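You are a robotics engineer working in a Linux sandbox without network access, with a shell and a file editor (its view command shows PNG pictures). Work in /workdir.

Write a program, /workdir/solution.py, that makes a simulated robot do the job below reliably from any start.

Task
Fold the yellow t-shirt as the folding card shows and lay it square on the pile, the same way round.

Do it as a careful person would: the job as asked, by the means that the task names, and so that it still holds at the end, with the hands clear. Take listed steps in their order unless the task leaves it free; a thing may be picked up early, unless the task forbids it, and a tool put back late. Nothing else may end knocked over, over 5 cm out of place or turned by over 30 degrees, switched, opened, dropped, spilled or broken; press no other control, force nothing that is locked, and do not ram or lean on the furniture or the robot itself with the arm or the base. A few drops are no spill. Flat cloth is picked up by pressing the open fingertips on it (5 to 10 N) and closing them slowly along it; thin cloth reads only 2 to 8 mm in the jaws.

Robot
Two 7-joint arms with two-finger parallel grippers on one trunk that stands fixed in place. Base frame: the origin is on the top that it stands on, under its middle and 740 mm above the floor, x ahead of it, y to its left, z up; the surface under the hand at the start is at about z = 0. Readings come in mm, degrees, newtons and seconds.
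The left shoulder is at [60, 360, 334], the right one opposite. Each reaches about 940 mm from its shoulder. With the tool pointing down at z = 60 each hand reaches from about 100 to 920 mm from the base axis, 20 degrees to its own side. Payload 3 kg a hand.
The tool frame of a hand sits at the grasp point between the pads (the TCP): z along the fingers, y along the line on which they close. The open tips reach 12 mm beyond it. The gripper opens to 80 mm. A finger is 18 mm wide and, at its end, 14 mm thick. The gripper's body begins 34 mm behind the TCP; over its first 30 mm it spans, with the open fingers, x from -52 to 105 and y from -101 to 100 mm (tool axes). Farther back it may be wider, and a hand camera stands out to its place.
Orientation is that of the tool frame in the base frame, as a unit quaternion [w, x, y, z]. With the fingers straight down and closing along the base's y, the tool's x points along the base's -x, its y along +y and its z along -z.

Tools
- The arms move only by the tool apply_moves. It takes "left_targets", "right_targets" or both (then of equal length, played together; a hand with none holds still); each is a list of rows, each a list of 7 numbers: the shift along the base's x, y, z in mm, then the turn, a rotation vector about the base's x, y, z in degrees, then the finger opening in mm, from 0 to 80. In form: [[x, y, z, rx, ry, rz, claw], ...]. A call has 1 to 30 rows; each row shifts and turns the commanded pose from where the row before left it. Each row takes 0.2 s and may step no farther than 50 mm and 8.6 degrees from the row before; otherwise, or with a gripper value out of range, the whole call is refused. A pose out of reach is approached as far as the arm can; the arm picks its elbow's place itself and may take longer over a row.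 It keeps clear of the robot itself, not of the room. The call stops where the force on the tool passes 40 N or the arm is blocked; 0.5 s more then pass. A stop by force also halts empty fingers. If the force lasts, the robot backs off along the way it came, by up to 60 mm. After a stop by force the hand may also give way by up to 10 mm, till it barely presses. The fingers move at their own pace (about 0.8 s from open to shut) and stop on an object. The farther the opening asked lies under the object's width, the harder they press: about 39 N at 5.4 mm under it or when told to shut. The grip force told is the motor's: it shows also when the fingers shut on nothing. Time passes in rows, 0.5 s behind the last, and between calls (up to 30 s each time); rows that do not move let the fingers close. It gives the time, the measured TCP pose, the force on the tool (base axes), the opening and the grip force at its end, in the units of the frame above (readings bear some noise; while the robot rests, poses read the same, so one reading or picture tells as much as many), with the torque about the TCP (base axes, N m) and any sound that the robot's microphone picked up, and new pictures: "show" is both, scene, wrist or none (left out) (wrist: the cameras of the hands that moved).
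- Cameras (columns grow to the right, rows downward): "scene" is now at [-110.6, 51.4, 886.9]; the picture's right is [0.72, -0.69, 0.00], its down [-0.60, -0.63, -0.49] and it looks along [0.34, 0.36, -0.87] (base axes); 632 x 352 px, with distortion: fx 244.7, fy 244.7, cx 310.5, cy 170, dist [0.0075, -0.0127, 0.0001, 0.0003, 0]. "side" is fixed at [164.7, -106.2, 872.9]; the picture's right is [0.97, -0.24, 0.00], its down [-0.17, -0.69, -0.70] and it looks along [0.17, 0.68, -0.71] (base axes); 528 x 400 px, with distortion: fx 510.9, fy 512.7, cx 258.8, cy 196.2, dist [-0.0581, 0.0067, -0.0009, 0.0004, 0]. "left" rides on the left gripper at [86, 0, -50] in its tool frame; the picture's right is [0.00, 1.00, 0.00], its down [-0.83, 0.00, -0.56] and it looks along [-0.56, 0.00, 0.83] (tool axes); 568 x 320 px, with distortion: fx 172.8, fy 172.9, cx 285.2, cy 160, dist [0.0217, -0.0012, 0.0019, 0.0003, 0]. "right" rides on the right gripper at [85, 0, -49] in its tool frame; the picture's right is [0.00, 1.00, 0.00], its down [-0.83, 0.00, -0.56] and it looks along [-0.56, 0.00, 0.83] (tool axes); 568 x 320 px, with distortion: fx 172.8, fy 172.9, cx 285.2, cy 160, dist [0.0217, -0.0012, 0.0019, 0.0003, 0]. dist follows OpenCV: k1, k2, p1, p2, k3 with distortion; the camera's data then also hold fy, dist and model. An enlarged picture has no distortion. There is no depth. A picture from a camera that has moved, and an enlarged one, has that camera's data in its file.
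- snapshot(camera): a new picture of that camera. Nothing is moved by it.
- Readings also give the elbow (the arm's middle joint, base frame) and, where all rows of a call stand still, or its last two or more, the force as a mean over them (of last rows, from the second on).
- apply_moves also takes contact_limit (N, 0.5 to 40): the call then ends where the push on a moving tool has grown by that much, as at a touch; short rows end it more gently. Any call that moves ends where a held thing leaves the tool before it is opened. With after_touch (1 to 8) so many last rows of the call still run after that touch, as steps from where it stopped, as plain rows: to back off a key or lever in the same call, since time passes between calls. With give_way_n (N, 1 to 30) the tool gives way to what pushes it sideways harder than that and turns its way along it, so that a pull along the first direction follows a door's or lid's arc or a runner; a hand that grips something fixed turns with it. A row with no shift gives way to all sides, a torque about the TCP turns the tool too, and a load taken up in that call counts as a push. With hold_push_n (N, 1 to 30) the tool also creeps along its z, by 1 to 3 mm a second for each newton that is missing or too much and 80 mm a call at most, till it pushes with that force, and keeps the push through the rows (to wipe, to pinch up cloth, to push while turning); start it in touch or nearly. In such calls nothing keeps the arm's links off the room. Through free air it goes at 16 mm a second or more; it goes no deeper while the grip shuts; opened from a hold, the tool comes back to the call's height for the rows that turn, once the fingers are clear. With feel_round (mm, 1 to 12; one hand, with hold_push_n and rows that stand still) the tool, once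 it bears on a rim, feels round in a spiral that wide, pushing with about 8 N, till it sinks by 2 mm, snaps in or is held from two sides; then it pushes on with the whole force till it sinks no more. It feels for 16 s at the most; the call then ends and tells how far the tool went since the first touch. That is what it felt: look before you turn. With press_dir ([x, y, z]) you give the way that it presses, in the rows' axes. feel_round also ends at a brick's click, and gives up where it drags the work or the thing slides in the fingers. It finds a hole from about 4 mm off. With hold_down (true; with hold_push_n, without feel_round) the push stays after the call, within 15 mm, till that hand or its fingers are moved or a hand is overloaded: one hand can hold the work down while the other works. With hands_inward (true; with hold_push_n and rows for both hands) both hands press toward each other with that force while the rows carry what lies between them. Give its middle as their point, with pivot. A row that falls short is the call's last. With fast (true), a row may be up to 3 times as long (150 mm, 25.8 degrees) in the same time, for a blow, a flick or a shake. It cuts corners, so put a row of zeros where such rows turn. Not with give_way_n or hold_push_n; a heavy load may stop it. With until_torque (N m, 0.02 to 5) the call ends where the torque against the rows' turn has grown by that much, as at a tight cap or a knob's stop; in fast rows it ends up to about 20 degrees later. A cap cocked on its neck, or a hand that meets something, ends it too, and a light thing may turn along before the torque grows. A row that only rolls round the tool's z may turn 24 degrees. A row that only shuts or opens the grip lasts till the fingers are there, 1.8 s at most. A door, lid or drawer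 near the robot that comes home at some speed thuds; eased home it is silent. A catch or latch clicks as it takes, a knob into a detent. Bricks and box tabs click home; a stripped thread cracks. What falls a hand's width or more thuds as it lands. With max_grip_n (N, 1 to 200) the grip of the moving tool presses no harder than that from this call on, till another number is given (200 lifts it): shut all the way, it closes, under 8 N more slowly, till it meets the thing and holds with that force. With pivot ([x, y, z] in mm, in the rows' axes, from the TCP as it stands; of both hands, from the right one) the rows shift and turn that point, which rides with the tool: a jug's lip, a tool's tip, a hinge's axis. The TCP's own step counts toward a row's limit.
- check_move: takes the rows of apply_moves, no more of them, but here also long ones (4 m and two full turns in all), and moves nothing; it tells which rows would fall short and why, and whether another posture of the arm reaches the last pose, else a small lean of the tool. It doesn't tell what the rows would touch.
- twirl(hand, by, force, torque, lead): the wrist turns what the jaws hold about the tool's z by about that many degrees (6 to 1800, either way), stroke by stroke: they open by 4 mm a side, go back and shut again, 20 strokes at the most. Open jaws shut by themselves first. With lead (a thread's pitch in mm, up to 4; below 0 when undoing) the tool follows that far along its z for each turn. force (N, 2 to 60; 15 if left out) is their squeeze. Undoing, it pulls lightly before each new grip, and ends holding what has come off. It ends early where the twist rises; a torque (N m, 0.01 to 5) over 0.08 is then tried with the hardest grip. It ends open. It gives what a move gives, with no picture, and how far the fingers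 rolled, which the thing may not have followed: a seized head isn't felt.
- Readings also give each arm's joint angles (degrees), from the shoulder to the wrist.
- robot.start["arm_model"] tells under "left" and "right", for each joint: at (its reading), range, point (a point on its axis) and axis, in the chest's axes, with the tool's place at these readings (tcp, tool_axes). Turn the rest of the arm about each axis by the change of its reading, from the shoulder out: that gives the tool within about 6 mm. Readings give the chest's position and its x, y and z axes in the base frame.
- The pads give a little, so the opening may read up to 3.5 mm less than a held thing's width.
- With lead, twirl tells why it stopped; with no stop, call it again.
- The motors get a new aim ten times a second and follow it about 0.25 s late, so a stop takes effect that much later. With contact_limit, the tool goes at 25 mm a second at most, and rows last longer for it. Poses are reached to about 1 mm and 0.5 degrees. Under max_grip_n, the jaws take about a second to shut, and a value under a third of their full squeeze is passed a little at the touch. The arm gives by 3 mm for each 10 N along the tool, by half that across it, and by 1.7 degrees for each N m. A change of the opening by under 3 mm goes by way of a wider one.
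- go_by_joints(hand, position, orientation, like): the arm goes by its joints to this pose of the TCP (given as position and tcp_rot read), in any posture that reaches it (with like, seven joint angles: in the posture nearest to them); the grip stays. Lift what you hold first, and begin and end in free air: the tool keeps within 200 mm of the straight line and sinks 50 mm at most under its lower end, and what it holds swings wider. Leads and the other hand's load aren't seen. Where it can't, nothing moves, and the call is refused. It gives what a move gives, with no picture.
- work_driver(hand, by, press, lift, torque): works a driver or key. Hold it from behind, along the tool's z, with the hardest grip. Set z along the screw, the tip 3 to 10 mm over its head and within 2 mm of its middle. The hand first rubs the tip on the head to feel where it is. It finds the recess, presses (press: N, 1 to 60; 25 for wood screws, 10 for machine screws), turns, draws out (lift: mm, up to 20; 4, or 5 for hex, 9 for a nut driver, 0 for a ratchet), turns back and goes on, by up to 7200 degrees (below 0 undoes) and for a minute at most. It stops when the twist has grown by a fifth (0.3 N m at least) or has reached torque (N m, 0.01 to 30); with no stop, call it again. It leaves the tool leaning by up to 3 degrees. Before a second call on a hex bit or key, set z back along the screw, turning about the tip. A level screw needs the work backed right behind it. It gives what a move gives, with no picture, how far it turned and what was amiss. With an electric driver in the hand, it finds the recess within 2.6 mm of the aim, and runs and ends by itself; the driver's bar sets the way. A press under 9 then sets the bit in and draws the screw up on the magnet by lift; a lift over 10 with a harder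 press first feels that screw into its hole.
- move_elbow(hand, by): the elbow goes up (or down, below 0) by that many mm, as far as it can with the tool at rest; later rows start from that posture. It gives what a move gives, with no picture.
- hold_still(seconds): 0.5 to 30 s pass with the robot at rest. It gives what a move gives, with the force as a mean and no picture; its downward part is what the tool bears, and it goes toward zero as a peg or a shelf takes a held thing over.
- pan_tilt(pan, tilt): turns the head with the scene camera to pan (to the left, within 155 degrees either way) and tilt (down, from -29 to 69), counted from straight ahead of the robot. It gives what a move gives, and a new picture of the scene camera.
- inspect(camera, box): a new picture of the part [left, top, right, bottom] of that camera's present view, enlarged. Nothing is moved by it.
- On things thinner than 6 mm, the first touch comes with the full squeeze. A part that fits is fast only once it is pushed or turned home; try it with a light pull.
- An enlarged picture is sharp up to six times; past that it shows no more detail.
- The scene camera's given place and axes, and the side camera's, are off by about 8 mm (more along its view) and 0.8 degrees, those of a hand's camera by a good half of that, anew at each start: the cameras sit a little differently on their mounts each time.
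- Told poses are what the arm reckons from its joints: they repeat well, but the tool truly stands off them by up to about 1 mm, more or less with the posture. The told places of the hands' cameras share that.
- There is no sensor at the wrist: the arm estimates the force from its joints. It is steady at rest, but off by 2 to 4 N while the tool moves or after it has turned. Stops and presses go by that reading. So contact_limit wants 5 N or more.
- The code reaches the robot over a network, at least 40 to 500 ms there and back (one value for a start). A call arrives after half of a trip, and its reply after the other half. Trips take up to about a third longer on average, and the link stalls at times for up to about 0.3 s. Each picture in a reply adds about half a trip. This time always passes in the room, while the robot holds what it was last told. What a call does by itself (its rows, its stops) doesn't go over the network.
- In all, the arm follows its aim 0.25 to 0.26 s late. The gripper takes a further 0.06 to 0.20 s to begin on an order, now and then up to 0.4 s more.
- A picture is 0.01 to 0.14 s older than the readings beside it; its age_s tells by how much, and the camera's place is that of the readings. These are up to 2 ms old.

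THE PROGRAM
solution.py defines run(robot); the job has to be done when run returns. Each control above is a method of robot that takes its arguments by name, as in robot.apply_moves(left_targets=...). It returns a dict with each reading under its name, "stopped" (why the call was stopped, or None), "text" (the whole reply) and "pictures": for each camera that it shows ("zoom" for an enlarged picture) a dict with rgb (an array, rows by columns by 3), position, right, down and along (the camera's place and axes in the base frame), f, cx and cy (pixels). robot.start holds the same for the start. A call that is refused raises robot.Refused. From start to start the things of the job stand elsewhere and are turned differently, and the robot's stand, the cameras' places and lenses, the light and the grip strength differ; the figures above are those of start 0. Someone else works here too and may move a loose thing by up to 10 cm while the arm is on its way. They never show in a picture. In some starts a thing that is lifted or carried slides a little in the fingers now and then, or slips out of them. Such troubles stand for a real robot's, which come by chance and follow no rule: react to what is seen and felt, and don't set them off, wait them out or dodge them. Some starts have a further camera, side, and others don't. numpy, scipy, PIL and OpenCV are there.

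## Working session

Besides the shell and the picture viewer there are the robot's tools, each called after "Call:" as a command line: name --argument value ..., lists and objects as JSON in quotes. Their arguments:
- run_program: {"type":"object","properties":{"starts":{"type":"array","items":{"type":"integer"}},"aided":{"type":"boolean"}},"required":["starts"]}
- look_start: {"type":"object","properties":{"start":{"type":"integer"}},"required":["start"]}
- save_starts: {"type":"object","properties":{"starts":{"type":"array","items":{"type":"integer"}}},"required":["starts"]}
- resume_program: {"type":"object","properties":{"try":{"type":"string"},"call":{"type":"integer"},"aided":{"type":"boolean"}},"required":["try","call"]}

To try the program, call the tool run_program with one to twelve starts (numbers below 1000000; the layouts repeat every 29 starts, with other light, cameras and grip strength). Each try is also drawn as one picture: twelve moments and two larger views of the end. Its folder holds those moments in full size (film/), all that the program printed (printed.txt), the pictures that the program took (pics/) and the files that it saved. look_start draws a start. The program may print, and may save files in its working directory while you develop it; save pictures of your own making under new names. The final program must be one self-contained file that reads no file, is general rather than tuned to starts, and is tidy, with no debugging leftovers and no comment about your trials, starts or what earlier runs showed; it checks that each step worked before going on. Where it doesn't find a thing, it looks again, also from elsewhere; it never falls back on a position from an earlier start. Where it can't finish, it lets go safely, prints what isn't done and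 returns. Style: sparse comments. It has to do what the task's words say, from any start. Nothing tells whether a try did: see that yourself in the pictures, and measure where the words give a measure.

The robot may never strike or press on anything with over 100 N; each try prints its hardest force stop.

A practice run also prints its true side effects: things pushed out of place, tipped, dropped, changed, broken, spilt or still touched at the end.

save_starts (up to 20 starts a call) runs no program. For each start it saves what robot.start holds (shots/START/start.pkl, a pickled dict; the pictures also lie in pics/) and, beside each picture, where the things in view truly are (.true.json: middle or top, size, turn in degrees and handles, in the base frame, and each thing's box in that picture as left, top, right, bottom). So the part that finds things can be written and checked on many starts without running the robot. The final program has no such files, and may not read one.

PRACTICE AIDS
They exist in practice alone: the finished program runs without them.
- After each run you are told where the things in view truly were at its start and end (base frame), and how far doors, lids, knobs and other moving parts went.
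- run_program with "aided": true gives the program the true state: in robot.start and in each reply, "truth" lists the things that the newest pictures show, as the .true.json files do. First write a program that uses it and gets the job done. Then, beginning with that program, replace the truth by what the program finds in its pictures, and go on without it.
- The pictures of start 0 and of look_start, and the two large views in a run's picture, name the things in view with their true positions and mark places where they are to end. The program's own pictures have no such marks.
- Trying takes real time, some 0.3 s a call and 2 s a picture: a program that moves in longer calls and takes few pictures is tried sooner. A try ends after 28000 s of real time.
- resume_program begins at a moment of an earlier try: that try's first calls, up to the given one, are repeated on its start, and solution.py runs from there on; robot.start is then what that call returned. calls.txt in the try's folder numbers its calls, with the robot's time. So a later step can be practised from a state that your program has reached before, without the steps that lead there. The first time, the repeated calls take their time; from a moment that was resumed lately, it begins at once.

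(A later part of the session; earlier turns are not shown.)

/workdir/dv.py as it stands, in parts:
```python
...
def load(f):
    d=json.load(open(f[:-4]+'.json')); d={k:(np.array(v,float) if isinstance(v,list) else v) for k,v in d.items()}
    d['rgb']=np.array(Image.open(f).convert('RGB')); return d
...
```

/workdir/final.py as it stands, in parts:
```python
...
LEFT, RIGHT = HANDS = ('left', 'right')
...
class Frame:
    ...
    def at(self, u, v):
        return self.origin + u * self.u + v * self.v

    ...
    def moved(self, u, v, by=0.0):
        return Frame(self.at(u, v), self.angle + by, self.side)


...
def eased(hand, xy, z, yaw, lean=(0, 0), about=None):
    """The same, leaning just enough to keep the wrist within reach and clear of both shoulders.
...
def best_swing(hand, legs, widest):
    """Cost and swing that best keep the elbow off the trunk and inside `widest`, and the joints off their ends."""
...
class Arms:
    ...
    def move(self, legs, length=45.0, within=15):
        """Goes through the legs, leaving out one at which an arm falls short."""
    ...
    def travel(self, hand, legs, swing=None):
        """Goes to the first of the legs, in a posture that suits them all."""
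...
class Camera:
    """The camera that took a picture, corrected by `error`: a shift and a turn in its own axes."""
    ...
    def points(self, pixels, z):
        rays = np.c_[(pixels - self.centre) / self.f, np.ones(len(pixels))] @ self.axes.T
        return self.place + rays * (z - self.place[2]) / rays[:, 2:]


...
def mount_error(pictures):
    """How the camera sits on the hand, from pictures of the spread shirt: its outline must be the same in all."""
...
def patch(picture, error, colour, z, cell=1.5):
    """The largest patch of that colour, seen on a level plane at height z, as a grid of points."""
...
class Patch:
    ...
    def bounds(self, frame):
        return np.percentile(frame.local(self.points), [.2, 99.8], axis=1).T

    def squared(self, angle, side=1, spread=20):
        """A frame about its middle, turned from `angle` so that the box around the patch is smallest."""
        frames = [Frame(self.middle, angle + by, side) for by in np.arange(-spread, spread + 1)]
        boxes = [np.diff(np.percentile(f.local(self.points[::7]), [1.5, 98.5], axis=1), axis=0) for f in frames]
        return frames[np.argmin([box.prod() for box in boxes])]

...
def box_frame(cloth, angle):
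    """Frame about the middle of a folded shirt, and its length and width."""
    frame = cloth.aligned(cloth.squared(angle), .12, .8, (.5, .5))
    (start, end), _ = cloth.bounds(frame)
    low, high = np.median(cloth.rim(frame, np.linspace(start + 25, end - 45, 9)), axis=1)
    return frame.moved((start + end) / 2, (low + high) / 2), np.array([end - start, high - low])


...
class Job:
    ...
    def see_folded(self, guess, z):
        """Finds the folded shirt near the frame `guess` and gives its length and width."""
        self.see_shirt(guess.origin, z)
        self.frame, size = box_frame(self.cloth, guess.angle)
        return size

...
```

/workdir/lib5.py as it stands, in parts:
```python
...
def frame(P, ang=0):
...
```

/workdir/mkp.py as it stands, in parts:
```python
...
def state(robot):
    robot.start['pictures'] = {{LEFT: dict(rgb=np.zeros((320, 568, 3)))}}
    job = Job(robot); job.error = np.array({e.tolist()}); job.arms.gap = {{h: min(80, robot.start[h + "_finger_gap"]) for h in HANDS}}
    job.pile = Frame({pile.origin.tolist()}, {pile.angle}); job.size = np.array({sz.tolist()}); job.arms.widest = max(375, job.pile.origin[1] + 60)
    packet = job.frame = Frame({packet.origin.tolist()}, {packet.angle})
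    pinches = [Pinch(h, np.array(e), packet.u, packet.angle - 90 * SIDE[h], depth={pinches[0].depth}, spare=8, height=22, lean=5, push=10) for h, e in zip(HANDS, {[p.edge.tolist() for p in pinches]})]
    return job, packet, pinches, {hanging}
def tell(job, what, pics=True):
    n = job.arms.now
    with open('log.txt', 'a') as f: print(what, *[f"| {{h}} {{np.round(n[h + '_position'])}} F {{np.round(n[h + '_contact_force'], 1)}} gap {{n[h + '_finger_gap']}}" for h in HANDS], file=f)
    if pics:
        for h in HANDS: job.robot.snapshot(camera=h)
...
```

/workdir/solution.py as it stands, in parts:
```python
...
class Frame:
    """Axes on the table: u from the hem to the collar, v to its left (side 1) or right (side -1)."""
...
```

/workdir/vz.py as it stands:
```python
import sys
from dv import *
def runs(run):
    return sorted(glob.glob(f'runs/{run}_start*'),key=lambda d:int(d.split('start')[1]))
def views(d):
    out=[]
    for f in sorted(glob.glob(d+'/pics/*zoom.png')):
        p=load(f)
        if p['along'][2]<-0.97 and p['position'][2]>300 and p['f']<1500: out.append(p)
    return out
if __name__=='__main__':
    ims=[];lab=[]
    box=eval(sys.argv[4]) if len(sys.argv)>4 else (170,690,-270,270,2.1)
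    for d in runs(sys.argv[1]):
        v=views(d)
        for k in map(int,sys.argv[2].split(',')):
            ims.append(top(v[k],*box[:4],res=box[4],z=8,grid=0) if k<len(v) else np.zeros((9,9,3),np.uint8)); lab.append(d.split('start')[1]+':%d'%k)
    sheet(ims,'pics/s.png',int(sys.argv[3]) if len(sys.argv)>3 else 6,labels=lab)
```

```bash
cd /workdir && cat vq.py; cat runs/090_start673/calls.txt | cut -c1-160 | sed -n 1,150p | awk 'NR%1==0' | tail -75
```

```text
import sys
from vz import *
exec(open('vs.py').read().split("Z=dict")[0].split('from vz import *')[1])
ims=[];lab=[];px=int(sys.argv[2])
for a in sys.argv[3:]:
    run,k,z=a.split(':'); d=glob.glob(f'runs/{run}*')[0]; p=load(sorted(glob.glob(d+'/pics/*zoom.png'))[int(k)]); c=yc(p,float(z)); hf=150 if float(z)>16 else 230
    ims.append(top(p,c[0]-hf,c[0]+hf,c[1]-hf,c[1]+hf,res=2*hf/px,z=float(z),grid=0)); lab.append(a)
sheet(ims,'pics/s.png',int(sys.argv[1]),labels=lab)
37 84.7 s go_by_joints
38 84.9 s inspect
39 90.6 s go_by_joints
40 92.3 s apply_moves
41 93.4 s apply_moves
42 94.5 s apply_moves
43 95.6 s apply_moves
44 96.7 s apply_moves
45 97.8 s apply_moves
46 100.9 s apply_moves
47 102.0 s apply_moves
48 103.5 s apply_moves
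49 108.6 s go_by_joints
50 108.8 s inspect
51 112.2 s go_by_joints
52 115.3 s go_by_joints
53 117.4 s apply_moves
54 118.5 s apply_moves
55 119.6 s apply_moves
56 121.5 s apply_moves
57 127.1 s apply_moves
58 133.0 s apply_moves
59 134.5 s apply_moves
60 137.0 s apply_moves
61 138.7 s apply_moves
62 141.0 s go_by_joints
63 142.3 s apply_moves
64 145.5 s go_by_joints
65 145.7 s inspect
66 148.9 s go_by_joints
67 152.3 s go_by_joints
68 154.9 s apply_moves
69 158.7 s apply_moves
70 159.8 s apply_moves
71 161.7 s apply_moves
72 162.8 s apply_moves
73 165.2 s apply_moves
74 170.4 s apply_moves
75 171.9 s apply_moves
76 173.7 s apply_moves
77 175.8 s apply_moves
78 178.2 s apply_moves
79 180.9 s go_by_joints
80 182.4 s apply_moves
81 185.2 s go_by_joints
82 185.4 s inspect
83 188.8 s go_by_joints
84 188.9 s inspect
85 194.0 s go_by_joints
86 195.7 s apply_moves
87 201.3 s apply_moves
88 203.1 s apply_moves
89 204.8 s apply_moves
90 210.4 s go_by_joints
91 210.6 s inspect
92 213.5 s go_by_joints
93 215.1 s apply_moves
94 216.3 s apply_moves
95 217.4 s apply_moves
96 218.5 s apply_moves
97 220.6 s apply_moves
98 226.7 s apply_moves
99 227.6 s apply_moves
100 229.3 s apply_moves
101 230.4 s apply_moves
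102 232.1 s apply_moves
103 234.7 s go_by_joints
104 236.4 s apply_moves
105 238.9 s apply_moves
106 241.8 s apply_moves
107 243.7 s apply_moves
108 246.6 s go_by_joints
109 246.8 s inspect
110 248.9 s apply_moves
111 250.0 s apply_moves
```

```bash
cd /workdir && for s in 673 667 668; do ls runs/090_start$s/pics/*zoom.png | wc -l; done; python vq.py 6 260 090_start673:4:4 090_start673:5:10 090_start673:6:10 090_start673:7:18 090_start673:8:18 090_start673:-2:18  090_start667:4:4 090_start667:5:10 090_start667:6:10 090_start667:7:18 090_start667:8:18 090_start667:-2:18 090_start668:4:4 090_start668:5:10 090_start668:6:10 090_start668:7:18 090_start668:8:18 090_start668:-2:18
```

```text
12
14
12
```

View /workdir/pics/s.png

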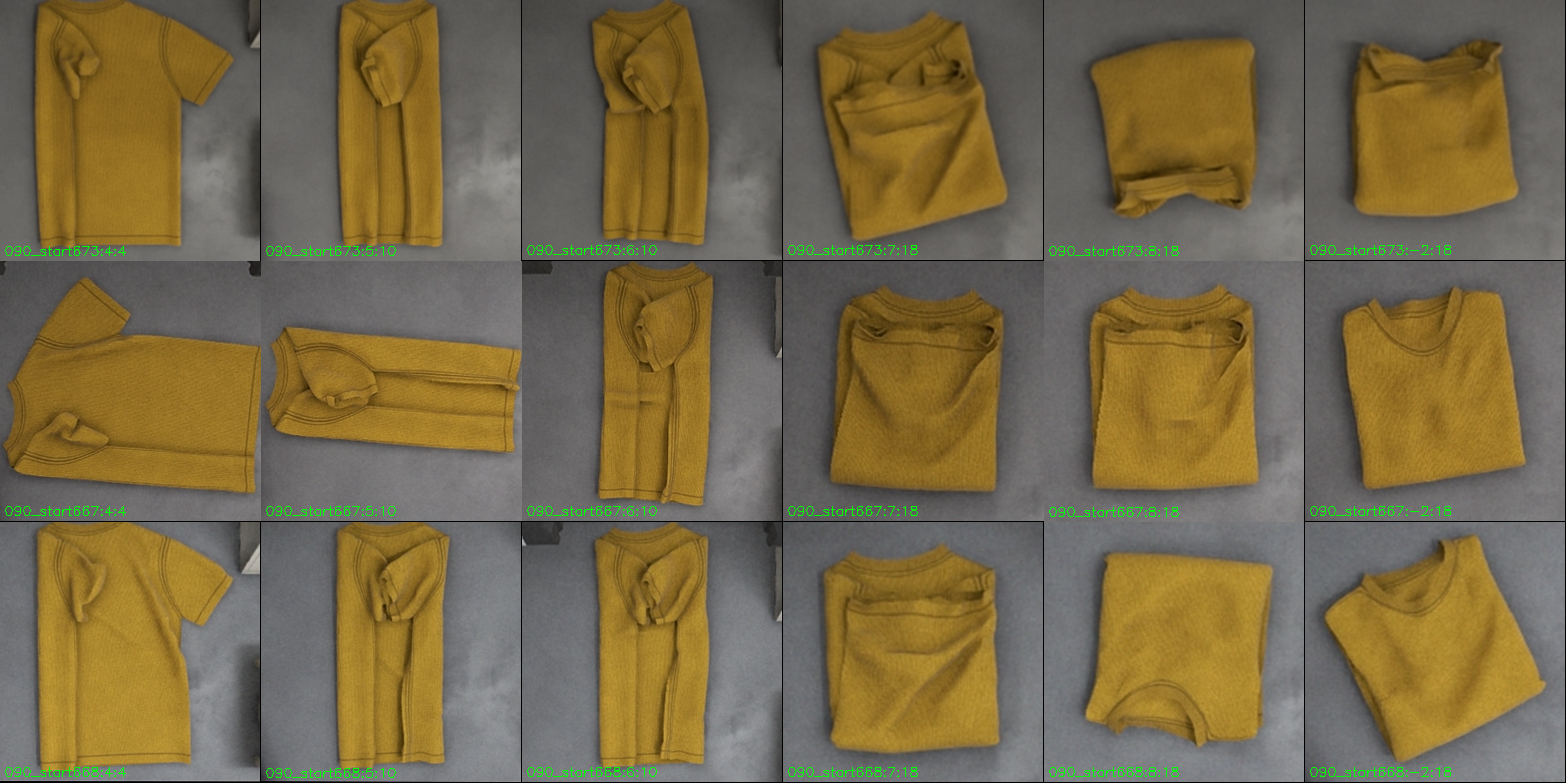

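```bash
cd /workdir && python vq.py 3 500 090_start673:7:18 090_start673:8:18 090_start673:-1:58 090_start667:-1:58 090_start668:-1:58 090_start669:-1:58; ls runs/090_start673 runs/090_start673/film; cat mkp.py; cat p1.py; cat meas.py
```

```text
runs/090_start673:
calls.txt
film
film.png
pics
printed.txt
solution.py

runs/090_start673/film:
00_0s.png
01_17s.png
02_39s.png
03_51s.png
04_70s.png
05_91s.png
06_109s.png
07_133s.png
08_159s.png
09_181s.png
10_216s.png
11_250s.png
# usage: mkp.py RUN ZOOMNAME body.py  -> solution.py = final.py + probe with the job state of that moment
import sys, glob, numpy as np
from vz import load
G={'__name__':'m'}; exec(open('final.py').read(),G); globals().update({k:v for k,v in G.items() if k[0]!='_'})
d=glob.glob(f'runs/{sys.argv[1]}*')[0]
P=[load(f) for f in sorted(glob.glob(d+'/pics/*zoom.png'))[:4]]
e=mount_error(P[:3]); pile,sz=pile_frame(patch(P[3],e,red,35))
j=Job.__new__(Job); j.cloth=patch(load(f'{d}/pics/{sys.argv[2]}_zoom.png'),e,yellow,18)
packet,(length,_)=box_frame(j.cloth,0)
pinches = j.corners(packet, 1, 6, depth=np.clip(length - 160, 62, 71), spare=8, height=22, lean=5, push=10)
hanging = length / 2 + np.mean([packet.local(p.spot)[0] for p in pinches])
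print(packet.origin,packet.angle,length,hanging,[(p.edge,packet.local(p.edge)) for p in pinches])
open('solution.py','w').write(open('final.py').read()+f'''
def state(robot):
    robot.start['pictures'] = {{LEFT: dict(rgb=np.zeros((320, 568, 3)))}}
    job = Job(robot); job.error = np.array({e.tolist()}); job.arms.gap = {{h: min(80, robot.start[h + "_finger_gap"]) for h in HANDS}}
    job.pile = Frame({pile.origin.tolist()}, {pile.angle}); job.size = np.array({sz.tolist()}); job.arms.widest = max(375, job.pile.origin[1] + 60)
    packet = job.frame = Frame({packet.origin.tolist()}, {packet.angle})
    pinches = [Pinch(h, np.array(e), packet.u, packet.angle - 90 * SIDE[h], depth={pinches[0].depth}, spare=8, height=22, lean=5, push=10) for h, e in zip(HANDS, {[p.edge.tolist() for p in pinches]})]
    return job, packet, pinches, {hanging}
def tell(job, what, pics=True):
    n = job.arms.now
    with open('log.txt', 'a') as f: print(what, *[f"| {{h}} {{np.round(n[h + '_position'])}} F {{np.round(n[h + '_contact_force'], 1)}} gap {{n[h + '_finger_gap']}}" for h in HANDS], file=f)
    if pics:
        for h in HANDS: job.robot.snapshot(camera=h)
'''+open(sys.argv[3]).read())
def run(robot):
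    job, packet, pinches, hanging = state(robot); A = job.arms
    heed = A.heed
    def loud(r):
        with open('log.txt', 'a') as f: print(np.round(r['left_position']), r['left_joint angles'], r['stopped'], [l for l in r['text'].split('\n') if 'short' in l or 'limit' in l], file=f)
        heed(r)
    A.heed = loud
    job.see_folded(Frame([345, 357], 180), 18)
    job.stack()
import sys, glob, numpy as np
from vz import load
G={'__name__':'m'}; exec(open('final.py').read(),G); globals().update({k:v for k,v in G.items() if k[0]!='_'})
np.set_printoptions(precision=0, suppress=True, linewidth=200)
for d in sorted(glob.glob(f'runs/{sys.argv[1]}*')):
    fs=sorted(glob.glob(d+'/pics/*zoom.png')); P=[load(f) for f in fs]
    e=mount_error(P[:3]); pile=None
    for p in P[3:-1]:
        r=patch(p,e,red,35)
        if r.area>30e3 and np.linalg.norm(r.middle-Camera(p,e).points(np.array([[p["cx"],p["cy"]]]),35)[0,:2])<130: pile,sz=pile_frame(r)
    c=patch(P[-1],e,yellow,58); f,s=box_frame(c,pile.angle)
    print(d[5:], 'uv',np.array(pile.local(f.origin)),'ang %.1f'%(f.angle-pile.angle),'size',s,'pile',sz,'edges',(c.bounds(pile)*[-1,1]-sz[:,None]/2).ravel(), len(fs), open(d+'/printed.txt').read()[:40].strip())
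```

View /workdir/pics/s.png

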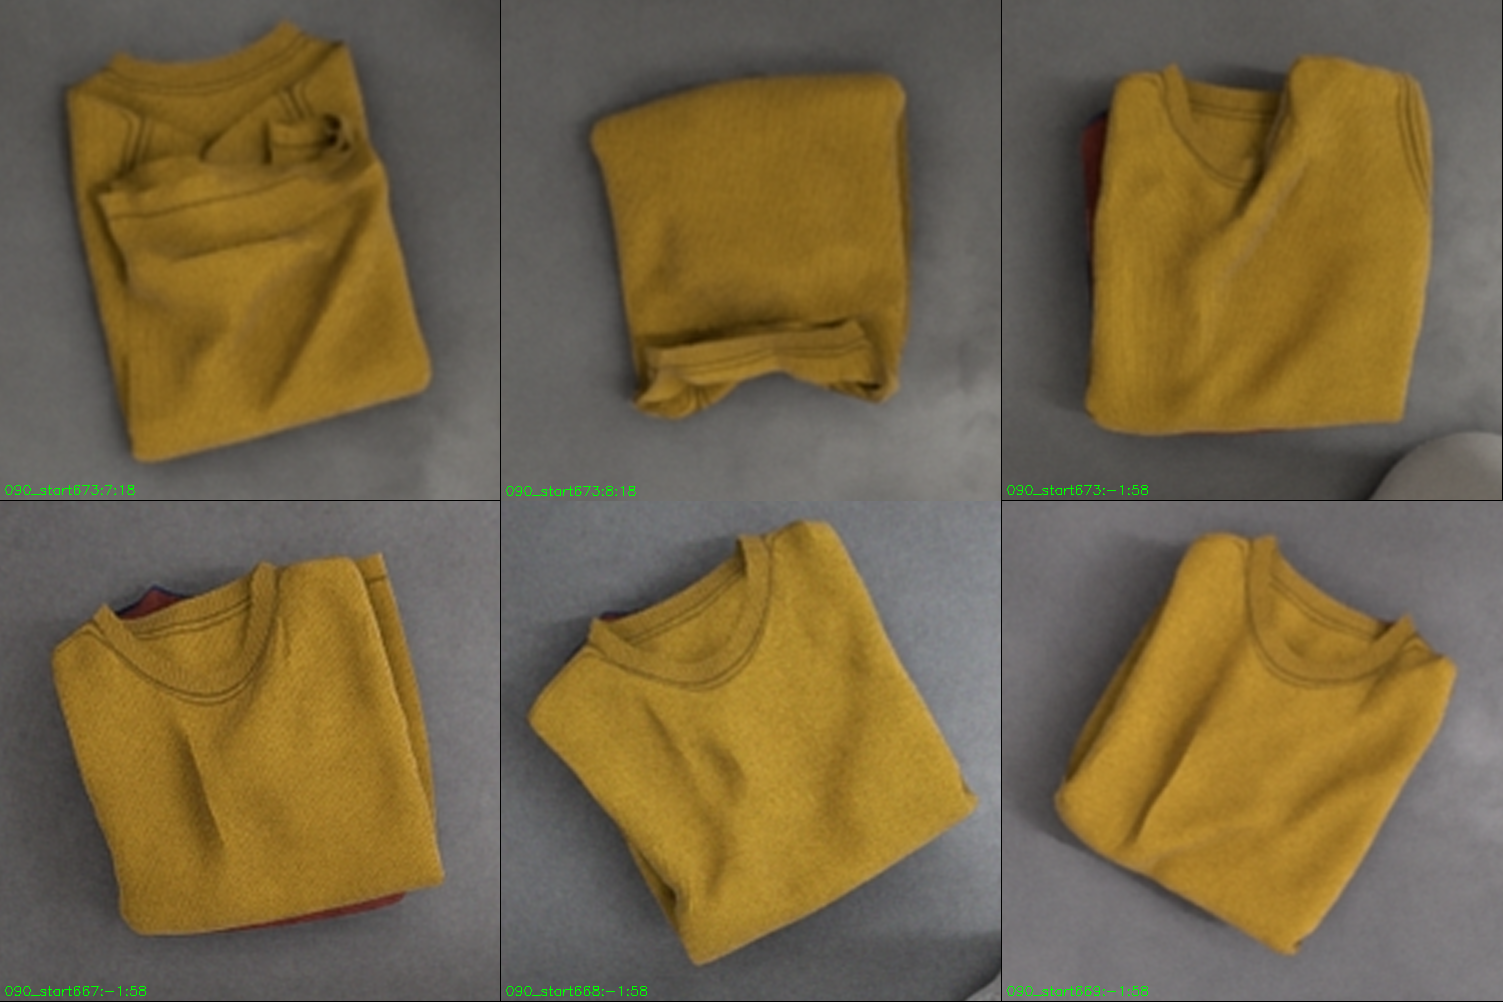

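```bash
cd /workdir && cat > st.py <<'EOF'
import sys, glob, numpy as np
from multiprocessing import Pool
from vz import load
G={'__name__':'m'}; exec(open('final.py').read(),G); globals().update({k:v for k,v in G.items() if k[0]!='_'})
np.set_printoptions(precision=0, suppress=True, linewidth=220)
def one(d):
    fs=sorted(glob.glob(d+'/pics/*zoom.png')); P=[load(f) for f in fs]
    if len(P)<8: return d
    e=mount_error(P[:3]); out=[]
    for i,p in enumerate(P[5:],5):
        z=58 if i==len(P)-1 else 18
        c=patch(p,e,yellow,z,2.5)
        if c.area<20e3: continue
        ctr=Camera(p,e).points(np.array([[p["cx"],p["cy"]]]),35)[0,:2]
        r=patch(p,e,red,35,4)
        if r.area>30e3 and np.linalg.norm(r.middle-ctr)<np.linalg.norm(c.middle-ctr): out.append('P'); continue
        try:
            f=c.squared(0,spread=45); b=np.ptp(c.bounds(f),axis=1)
            if b[1]>b[0]+60: f=f.moved(0,0,90)
            f,s=box_frame(c,f.angle)
            out.append(f'{s[0]:.0f}x{s[1]:.0f}@{f.angle:.0f}')
        except Exception as ex: out.append('?')
    return d[5:]+' '+' '.join(out)
with Pool(4) as pool:
    for l in pool.map(one,[d for a in sys.argv[1:] for d in sorted(glob.glob(f'runs/{a}*'))]): print(l)
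EOF
nproc; time python st.py 086 087 089 090
```

```text
2
086_start534 431x180@0 229x188@3 211x187@1 P 212x186@-11 214x184@-9
086_start535 426x185@1 230x193@2 215x189@-2 P 215x192@1 215x189@2
086_start536 430x180@0 418x182@2 222x185@7 206x186@4 P 206x187@5 211x185@8
086_start537 428x178@1 227x180@2 212x177@1 P 212x179@20 210x181@19
086_start538 424x175@1 235x184@-1 222x183@-2 P 222x185@18 218x187@16
086_start539 431x185@5 422x185@-2 237x189@1 220x188@-3 P 221x189@-1 221x190@1
086_start540 424x183@1 410x185@3 233x187@12 220x182@12 P 220x184@3 220x193@3
086_start541 431x180@1 410x185@3 224x185@12 212x187@8 P 211x188@-0 212x190@4
086_start542 427x178@1 410x183@4 223x185@9 213x179@6 P 214x182@-4 220x191@-5
086_start543 424x176@3 415x178@-1 229x182@-2 207x187@-11 P 211x186@-28 210x186@-25
086_start544 425x185@1 226x191@1 209x185@2 P 209x188@23 208x188@25
086_start545 429x177@1 232x182@0 214x182@-1 P 214x184@17 208x179@16
087_start546 423x183@1 230x191@2 210x186@-2 P 210x190@-30 215x185@-25
087_start547 426x186@1 231x198@-1 215x191@-5 P 215x193@-26 218x191@-25
087_start548 426x179@6 416x180@-3 232x184@-0 215x184@-8 P 219x186@-9 219x190@-10
087_start549 425x182@0 415x183@0 231x186@4 218x182@0 P 215x185@-3 217x189@-3
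087_start550 430x179@1 415x181@2 227x183@8 213x182@6 P 215x185@-27 214x180@-25
087_start551 427x174@86 398x177@6 233x179@4 233x178@-4 212x175@-1 P
087_start552 425x183@1 415x184@1 230x189@1 214x187@5 P 211x189@26 210x190@26
087_start553 428x180@0 230x188@-0 215x179@-1 P 216x182@-29 217x181@-29
087_start554 435x180@5 424x183@-2 232x187@-1 215x188@0 P 218x189@-3 216x183@-1
087_start555 428x176@1 422x178@-0 231x183@3 213x179@2 P 211x182@27 209x178@24
087_start558 424x176@86 408x180@-8 225x188@-8 226x187@4 209x186@14 P 191x204@-36 209x190@31 208x185@38
087_start560 419x176@2 402x183@4 234x180@4 215x180@1 P 215x180@12 216x184@14
089_start575 424x179@3 230x188@3 207x189@-2 P 212x192@-32 217x191@-31
089_start578 423x180@1 417x181@0 230x185@3 216x181@5 P 214x183@-4 216x190@-5
089_start579 425x176@-0 415x175@0 231x182@5 215x178@0 P 213x180@-26 217x180@-30
089_start580 428x182@85 407x185@1 225x189@3 227x188@-2 208x190@5 P 209x190@5 212x190@8 210x191@9
089_start583 426x182@5 419x183@-2 232x184@1 213x179@-6 P 213x183@-6 217x188@-6
089_start587 421x178@87 402x181@-11 227x184@-12 210x177@-12 P 213x181@32 209x182@36
089_start607 424x178@1 417x180@-1 236x184@7 213x178@7 P 211x181@-3 217x192@-2
089_start609 425x184@84 394x186@5 224x191@4 224x190@-2 208x188@4 P 210x187@5 211x187@8 211x189@11
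089_start616 428x169@88 412x170@-8 231x172@-9 231x172@4 210x173@10 P 212x175@11 209x179@33 212x186@35
089_start638 429x177@86 399x178@3 230x181@3 232x180@-2 215x179@5 P 213x179@4 212x180@9 211x182@11
090_start667 426x183@85 411x185@-1 227x187@-3 227x187@2 210x188@8 P 212x187@8 211x187@9 206x203@14
090_start668 425x182@0 415x185@0 229x193@3 209x191@-5 P 208x194@26 211x197@31
090_start669 426x183@2 231x191@1 215x190@2 P 215x192@-29 217x188@-31
090_start670 426x176@5 416x179@-3 229x182@-1 207x182@-4 P 206x184@-6 212x186@-8
090_start671 425x177@1 417x178@-1 229x179@1 211x181@-5 P 209x185@24 210x182@27
090_start673 429x175@1 418x180@2 238x185@13 197x174@4 P 199x181@4 232x196@-5
090_start674 425x176@88 412x180@-8 224x184@-9 225x183@4 207x180@12 P 207x182@11 210x184@33 209x190@36
090_start684 432x273@11 425x185@5 409x187@-1 226x190@6 210x188@-0 P 210x190@0 214x194@1
090_start687 430x179@0 422x180@-1 234x188@2 217x184@2 P 215x186@-5 216x181@-2
090_start691 424x179@1 231x185@1 210x178@3 P 214x182@-31 211x183@-29
090_start694 425x181@0 415x182@0 227x188@2 211x182@4 P 209x185@-4 211x190@-2
090_start695 430x178@0 417x180@2 228x182@9 214x179@7 P 216x182@-27 213x183@-27
real	0m26.858s
user	0m42.935s
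sys	0m8.232s
```

```bash
cd /workdir && cat > p1.py <<'EOF'
def unfurl(job, length, z, lean):
    packet = job.frame
    plans = [[{LEFT: eased(LEFT, packet.at(length / 2 + u, 0), h, yaw, lean * packet.u)} for u, h in ((-80, 200), (-80, 70), (-80, z), (-20, z), (50, z))]
             for yaw in (packet.angle, packet.angle - 180)]
    legs = min(plans, key=lambda plan: best_swing(LEFT, plan, job.arms.widest)[0])
    job.arms.travel(LEFT, legs)
    job.arms.move(legs[1:3], 20); tell(job, 'down', False); job.robot.snapshot(camera=LEFT)
    job.arms.move(legs[3:4], 14); tell(job, 'mid', False); job.robot.snapshot(camera=LEFT)
    job.arms.move(legs[4:], 14, 40); tell(job, 'end', False); job.robot.snapshot(camera=LEFT)
    return job.see_folded(packet, 18)
def run(robot):
    job, packet, pinches, hanging = state(robot); A = job.arms
    size = job.see_folded(packet.moved(-100, 0, 180), 18)
    print(size, job.frame.origin, job.frame.angle)
    for z in (30, 25):
        size = unfurl(job, size[0], z, 0)
        print(z, size, job.frame.origin, job.frame.angle)
    print(open('log.txt').read())
EOF
python mkp.py 090_start673 067 p1.py
```

```text
[493.10140613 139.96462168] 1.31689163704033 416.92362082788657 335.24053679669754 [(array([686.7763706 , 223.74644806]), (np.float64(195.54929043263178), np.float64(79.30864584048663))), (array([694.54348309,  79.88695584]), (np.float64(200.00816233287676), np.float64(-64.69135415951338)))]
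```

Call:
resume_program --try "090_start673" --call 82

```text
start 673: the program ran to its end; ended at 228 s after 28 calls; force stops 0; side effects: none; picture: runs/091_start673/film.png
truly, at the start (base frame, mm): yellow t-shirt middle [436.0, 201.0, 2.0], its own corners (two of the hem, then the upper outer ends) [[193.0, 350.0, 2.0], [217.0, 18.0, 2.0], [568.0, -43.0, 3.0], [533.0, 460.0, 3.0]], the middle of its top edge [638.0, 215.0, 2.0], 100% lying open; small wire guard middle [350.0, -210.0, 77.0], turned -90.0 degrees; cracked propeller middle [350.0, -210.0, 40.0], turned -70.0 degrees; exhaust fan middle [350.0, -210.0, 37.0], turned -90.0 degrees; folded red t-shirt middle [250.0, 525.0, 31.0], turned -88.0 degrees; black thumb nut middle [436.0, -296.0, 70.0], turned -90.0 degrees; folded blue t-shirt middle [260.0, 529.0, 10.0], turned -91.0 degrees; leaflet middle [689.0, -300.0, 133.0], turned -90.0 degrees; folding card middle [651.0, 646.0, 107.0], turned -93.0 degrees
truly, at the end (base frame, mm): yellow t-shirt middle [265.0, 120.0, 16.0], its own corners (two of the hem, then the upper outer ends) [[181.0, 125.0, 2.0], [228.0, 149.0, 5.0], [241.0, 126.0, 31.0], [241.0, 162.0, 4.0]], the middle of its top edge [164.0, 186.0, 2.0], 27% lying open; black thumb nut middle [436.0, -296.0, 70.0], turned -90.0 degrees; small wire guard middle [350.0, -210.0, 77.0], turned -90.0 degrees; scrap tray middle [472.0, -450.0, 13.0], turned -90.0 degrees; spinner nut middle [350.0, -210.0, 61.0], turned -90.0 degrees; new propeller middle [270.0, -435.0, 13.0], turned -93.0 degrees; black thumb nut middle [264.0, -124.0, 70.0], turned -90.0 degrees; cracked propeller middle [350.0, -210.0, 40.0], turned -70.0 degrees; exhaust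 fan middle [350.0, -210.0, 37.0], turned -90.0 degrees; leaflet middle [689.0, -300.0, 133.0], turned -90.0 degrees
[196.67799635 178.07277567] [481.80412165 108.69612529] 185.2815935328384
30 [220.17459923 181.87726874] [374.77545188  92.9629705 ] 159.51389460384135
25 [222.24875789 181.25210028] [253.76088395 131.69664472] 149.34765504244285
down | left [464. 108.  30.] F [2.  0.9 2.5] gap 79.5 | right [ 400. -430.  400.] F [ 0.2 -0.5  1.6] gap 49.8
mid | left [403. 100.  30.] F [0.8 2.6 1.8] gap 79.9 | right [ 400. -430.  400.] F [ 0.6 -0.1  1.4] gap 49.8
end | left [335.  95.  30.] F [ 1.2 -0.7  2.1] gap 79.9 | right [ 400. -430.  400.] F [ 0.3 -0.1  1.3] gap 49.8
down | left [348. 103.  26.] F [1.7 4.4 9.8] gap 79.5 | right [ 400. -430.  400.] F [ 0.4 -0.1  2. ] gap 49.8
mid | left [291. 125.  25.] F [ 3.5  2.7 12.5] gap 79.9 | right [ 400. -430.  400.] F [ 0.5 -0.3  1.8] gap 49.8
end | left [225. 148.  26.] F [ 2.6  2.5 13.8] gap 79.5 | right [ 400. -430.  400.] F [0.5 0.  1.7] gap 49.8
```

```bash
cd /workdir && cp final.py solution.py; ls runs/091_start673/pics | grep png; python - <<'EOF'
import glob, cv2, numpy as np
fs=[f for f in sorted(glob.glob('runs/091_start673/pics/*.png'))]
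ims=[]
for f in fs:
    if 'left' in f or 'zoom' in f:
        im=cv2.imread(f); im=cv2.resize(im,(520,340)); cv2.putText(im,f.split('/')[-1],(5,20),0,.6,(0,255,0),1); ims.append(im)
while len(ims)%3: ims.append(ims[0]*0)
cv2.imwrite('pics/s.png',np.vstack([np.hstack(ims[i:i+3]) for i in range(0,len(ims),3)]))
EOF
```

```text
108_zoom.png
110_zoom.png
112_zoom.png
116_left.png
118_left.png
120_left.png
124_zoom.png
126_zoom.png
129_left.png
132_left.png
134_left.png
138_zoom.png
140_zoom.png
```

View /workdir/pics/s.png

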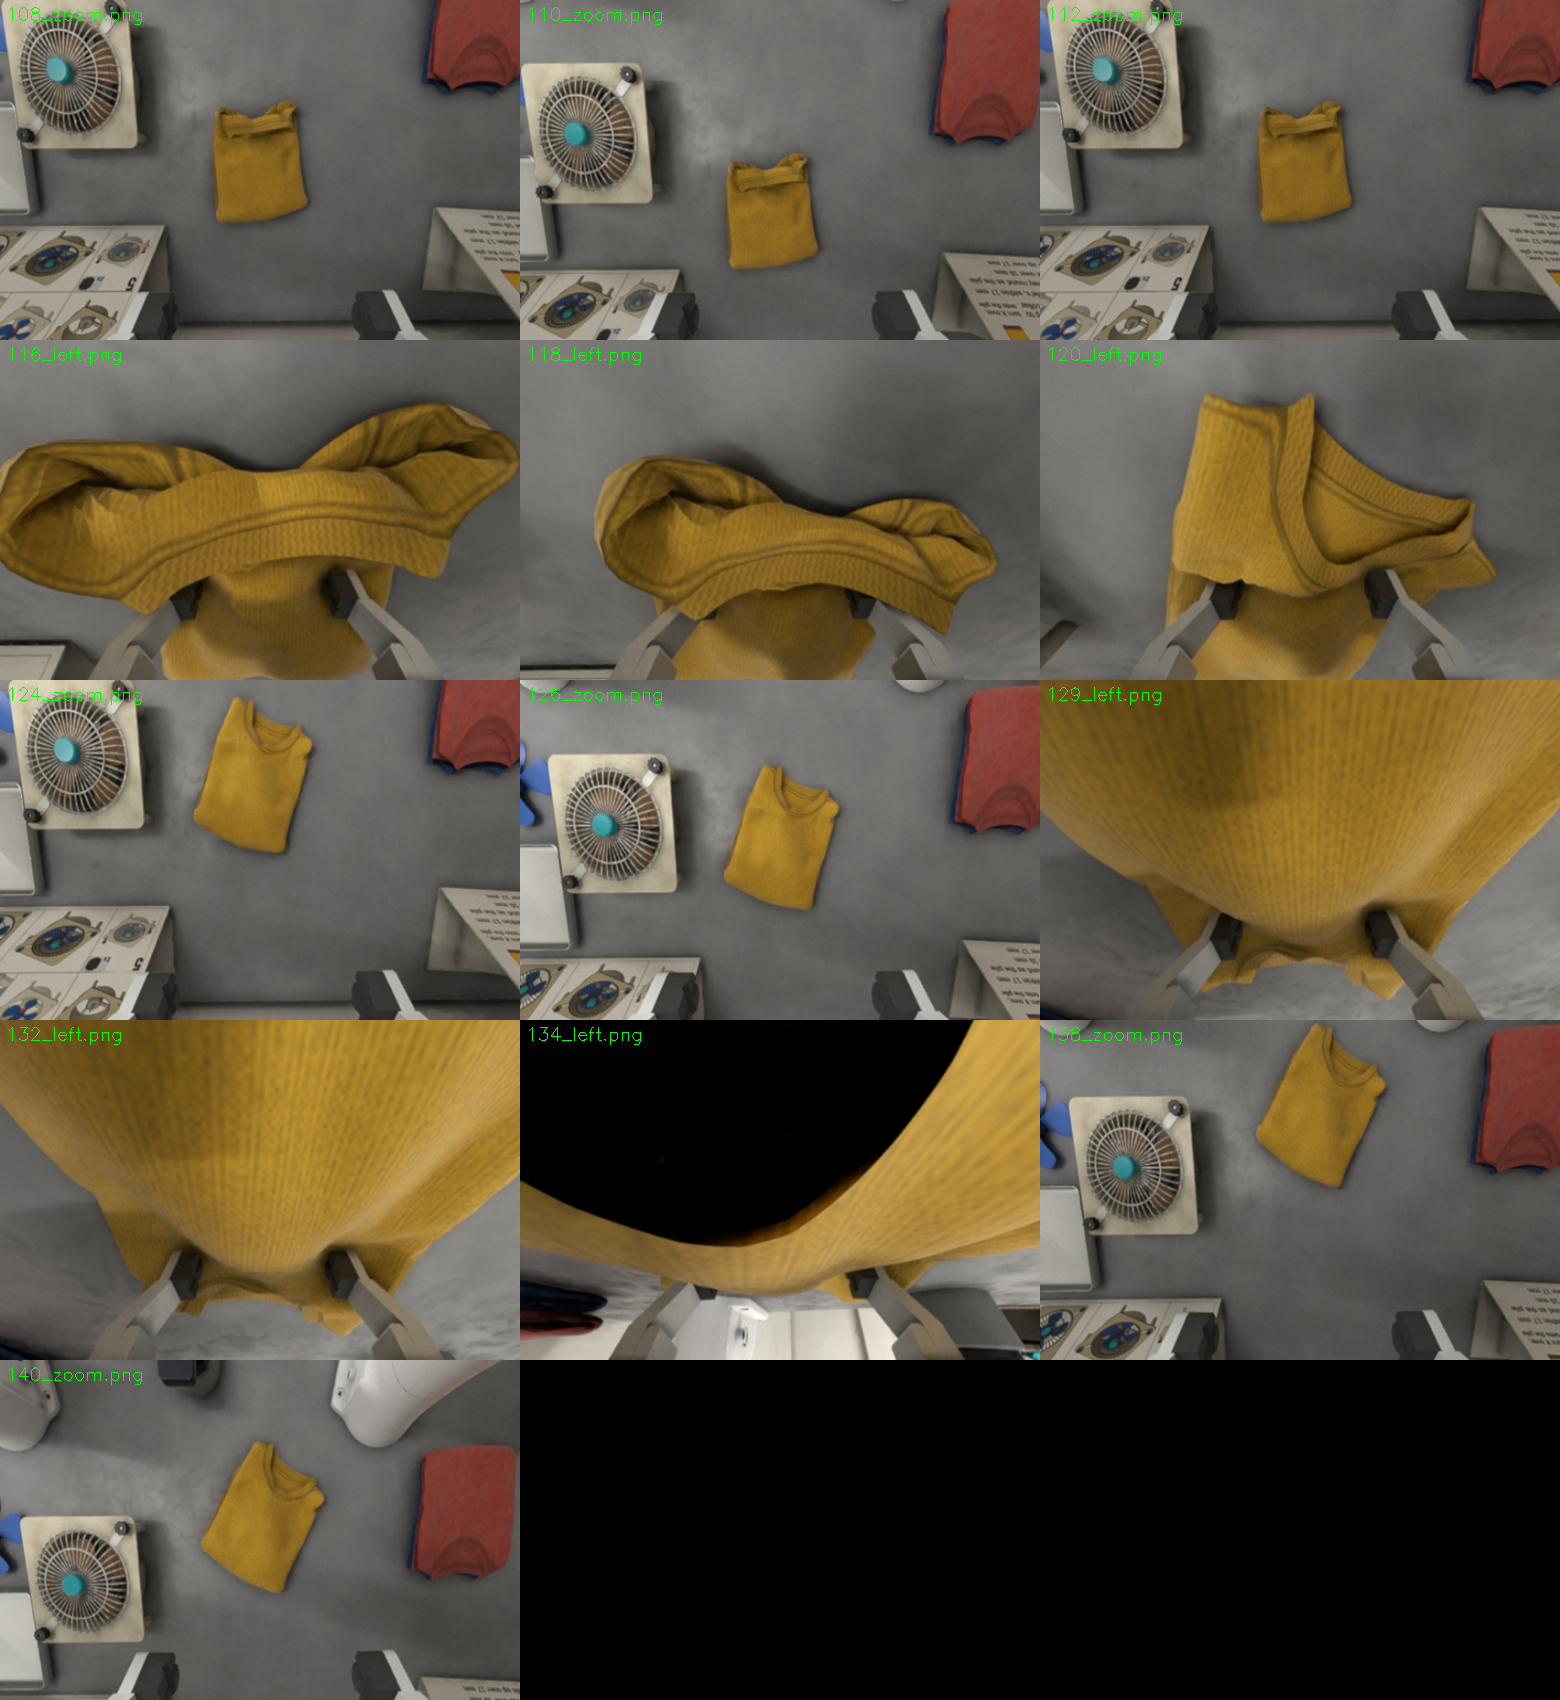

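```bash
cd /workdir && sed -i 's/for z in (30, 25):/for z in (38,):/' p1.py && sed -i "s/    print(open('log.txt').read())/    print(open('log.txt').read())\n    job.stack()/" p1.py && python mkp.py 090_start673 086 p1.py >/dev/null; python - <<'EOF'
s=open('/workdir/solution.py').read()
s=s.replace("size = job.see_folded(packet.moved(-100, 0, 180), 18)\n    print","size = job.see_folded(Frame([480, 108], 185), 18)\n    print")
open('/workdir/solution.py','w').write(s)
EOF
tail -12 solution.py
```

```text
    job.arms.move(legs[3:4], 14); tell(job, 'mid', False); job.robot.snapshot(camera=LEFT)
    job.arms.move(legs[4:], 14, 40); tell(job, 'end', False); job.robot.snapshot(camera=LEFT)
    return job.see_folded(packet, 18)
def run(robot):
    job, packet, pinches, hanging = state(robot); A = job.arms
    size = job.see_folded(Frame([480, 108], 185), 18)
    print(size, job.frame.origin, job.frame.angle)
    for z in (38,):
        size = unfurl(job, size[0], z, 0)
        print(z, size, job.frame.origin, job.frame.angle)
    print(open('log.txt').read())
    job.stack()
```

Call:
resume_program --try "090_start673" --call 82

```text
start 673: the program crashed; ended at 280 s after 53 calls; force stops 0; side effects: none; picture: runs/092_start673/film.png
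truly, at the start (base frame, mm): yellow t-shirt middle [436.0, 201.0, 2.0], its own corners (two of the hem, then the upper outer ends) [[193.0, 350.0, 2.0], [217.0, 18.0, 2.0], [568.0, -43.0, 3.0], [533.0, 460.0, 3.0]], the middle of its top edge [638.0, 215.0, 2.0], 100% lying open; small wire guard middle [350.0, -210.0, 77.0], turned -90.0 degrees; cracked propeller middle [350.0, -210.0, 40.0], turned -70.0 degrees; exhaust fan middle [350.0, -210.0, 37.0], turned -90.0 degrees; folded red t-shirt middle [250.0, 525.0, 31.0], turned -88.0 degrees; black thumb nut middle [436.0, -296.0, 70.0], turned -90.0 degrees; folded blue t-shirt middle [260.0, 529.0, 10.0], turned -91.0 degrees; leaflet middle [689.0, -300.0, 133.0], turned -90.0 degrees; folding card middle [651.0, 646.0, 107.0], turned -93.0 degrees
truly, at the end (base frame, mm): yellow t-shirt middle [251.0, 507.0, 50.0], its own corners (two of the hem, then the upper outer ends) [[311.0, 560.0, 50.0], [330.0, 466.0, 50.0], [313.0, 479.0, 57.0], [264.0, 473.0, 47.0]], the middle of its top edge [353.0, 528.0, 43.0], 30% lying open; black thumb nut middle [436.0, -296.0, 70.0], turned -90.0 degrees; folded red t-shirt middle [241.0, 539.0, 31.0], turned -90.0 degrees; folded blue t-shirt middle [258.0, 532.0, 10.0], turned -91.0 degrees; small wire guard middle [350.0, -210.0, 77.0], turned -90.0 degrees; scrap tray middle [472.0, -450.0, 13.0], turned -90.0 degrees; spinner nut middle [350.0, -210.0, 61.0], turned -90.0 degrees; new propeller middle [270.0, -435.0, 13.0], turned -93.0 degrees; cracked propeller middle [350.0, -210.0, 40.0], turned -70.0 degrees; exhaust fan middle [350.0, -210.0, 37.0], turned -90.0 degrees; leaflet middle [689.0, -300.0, 133.0], turned -90.0 degrees
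[196.82825263 178.21925006] [481.81767201 108.75553822] 185.36159629947608
38 [220.53048923 180.2423898 ] [390.5086695   87.05415572] 157.62568593747753
down | left [464. 107.  38.] F [-0.1  0.9  2.3] gap 79.9 | right [ 400. -430.  400.] F [-0.7 -1.3  1.7] gap 49.8
mid | left [404. 102.  38.] F [0.4 0.2 1.5] gap 79.9 | right [ 400. -430.  400.] F [ 0.  -0.6  1.8] gap 49.8
end | left [334.  95.  37.] F [1.8 1.3 1. ] gap 79.9 | right [ 400. -430.  400.] F [ 0.6 -0.4  1.6] gap 49.8

Traceback (most recent call last):
  File "solution.py", line 970, in run
    job.stack()
    ~~~~~~~~~^^
  File "solution.py", line 900, in stack
    expect("the edges stand off the pile's by", self.cloth.bounds(pile) * [-1, 1] - self.size[:, None] / 2, 0, 25)
    ~~~~~~^^^^^^^^^^^^^^^^^^^^^^^^^^^^^^^^^^^^^^^^^^^^^^^^^^^^^^^^^^^^^^^^^^^^^^^^^^^^^^^^^^^^^^^^^^^^^^^^^^^^^^^^
  File "solution.py", line 680, in expect
    raise Trouble(f'{what}: {np.round(found)} mm, where {np.round(wanted)} were expected')
<run_path>.Trouble: the edges stand off the pile's by: [[-2. 20.]
 [32. -0.]] mm, where 0 were expected
```

```bash
cd /workdir && cp final.py solution.py; cat > pv3.py <<'EOF'
import glob, cv2, sys, numpy as np
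fs=[f for f in sorted(glob.glob(f'runs/{sys.argv[1]}*/pics/*.png'))]
ims=[]
for f in fs:
    if 'left' in f or 'zoom' in f:
        im=cv2.imread(f); im=cv2.resize(im,(520,340)); cv2.putText(im,f.split('/')[-1],(5,20),0,.6,(0,255,0),1); ims.append(im)
while len(ims)%3: ims.append(ims[0]*0)
cv2.imwrite('pics/s.png',np.vstack([np.hstack(ims[i:i+3]) for i in range(0,len(ims),3)]))
EOF
python pv3.py 092
```

```text
(no output)
```

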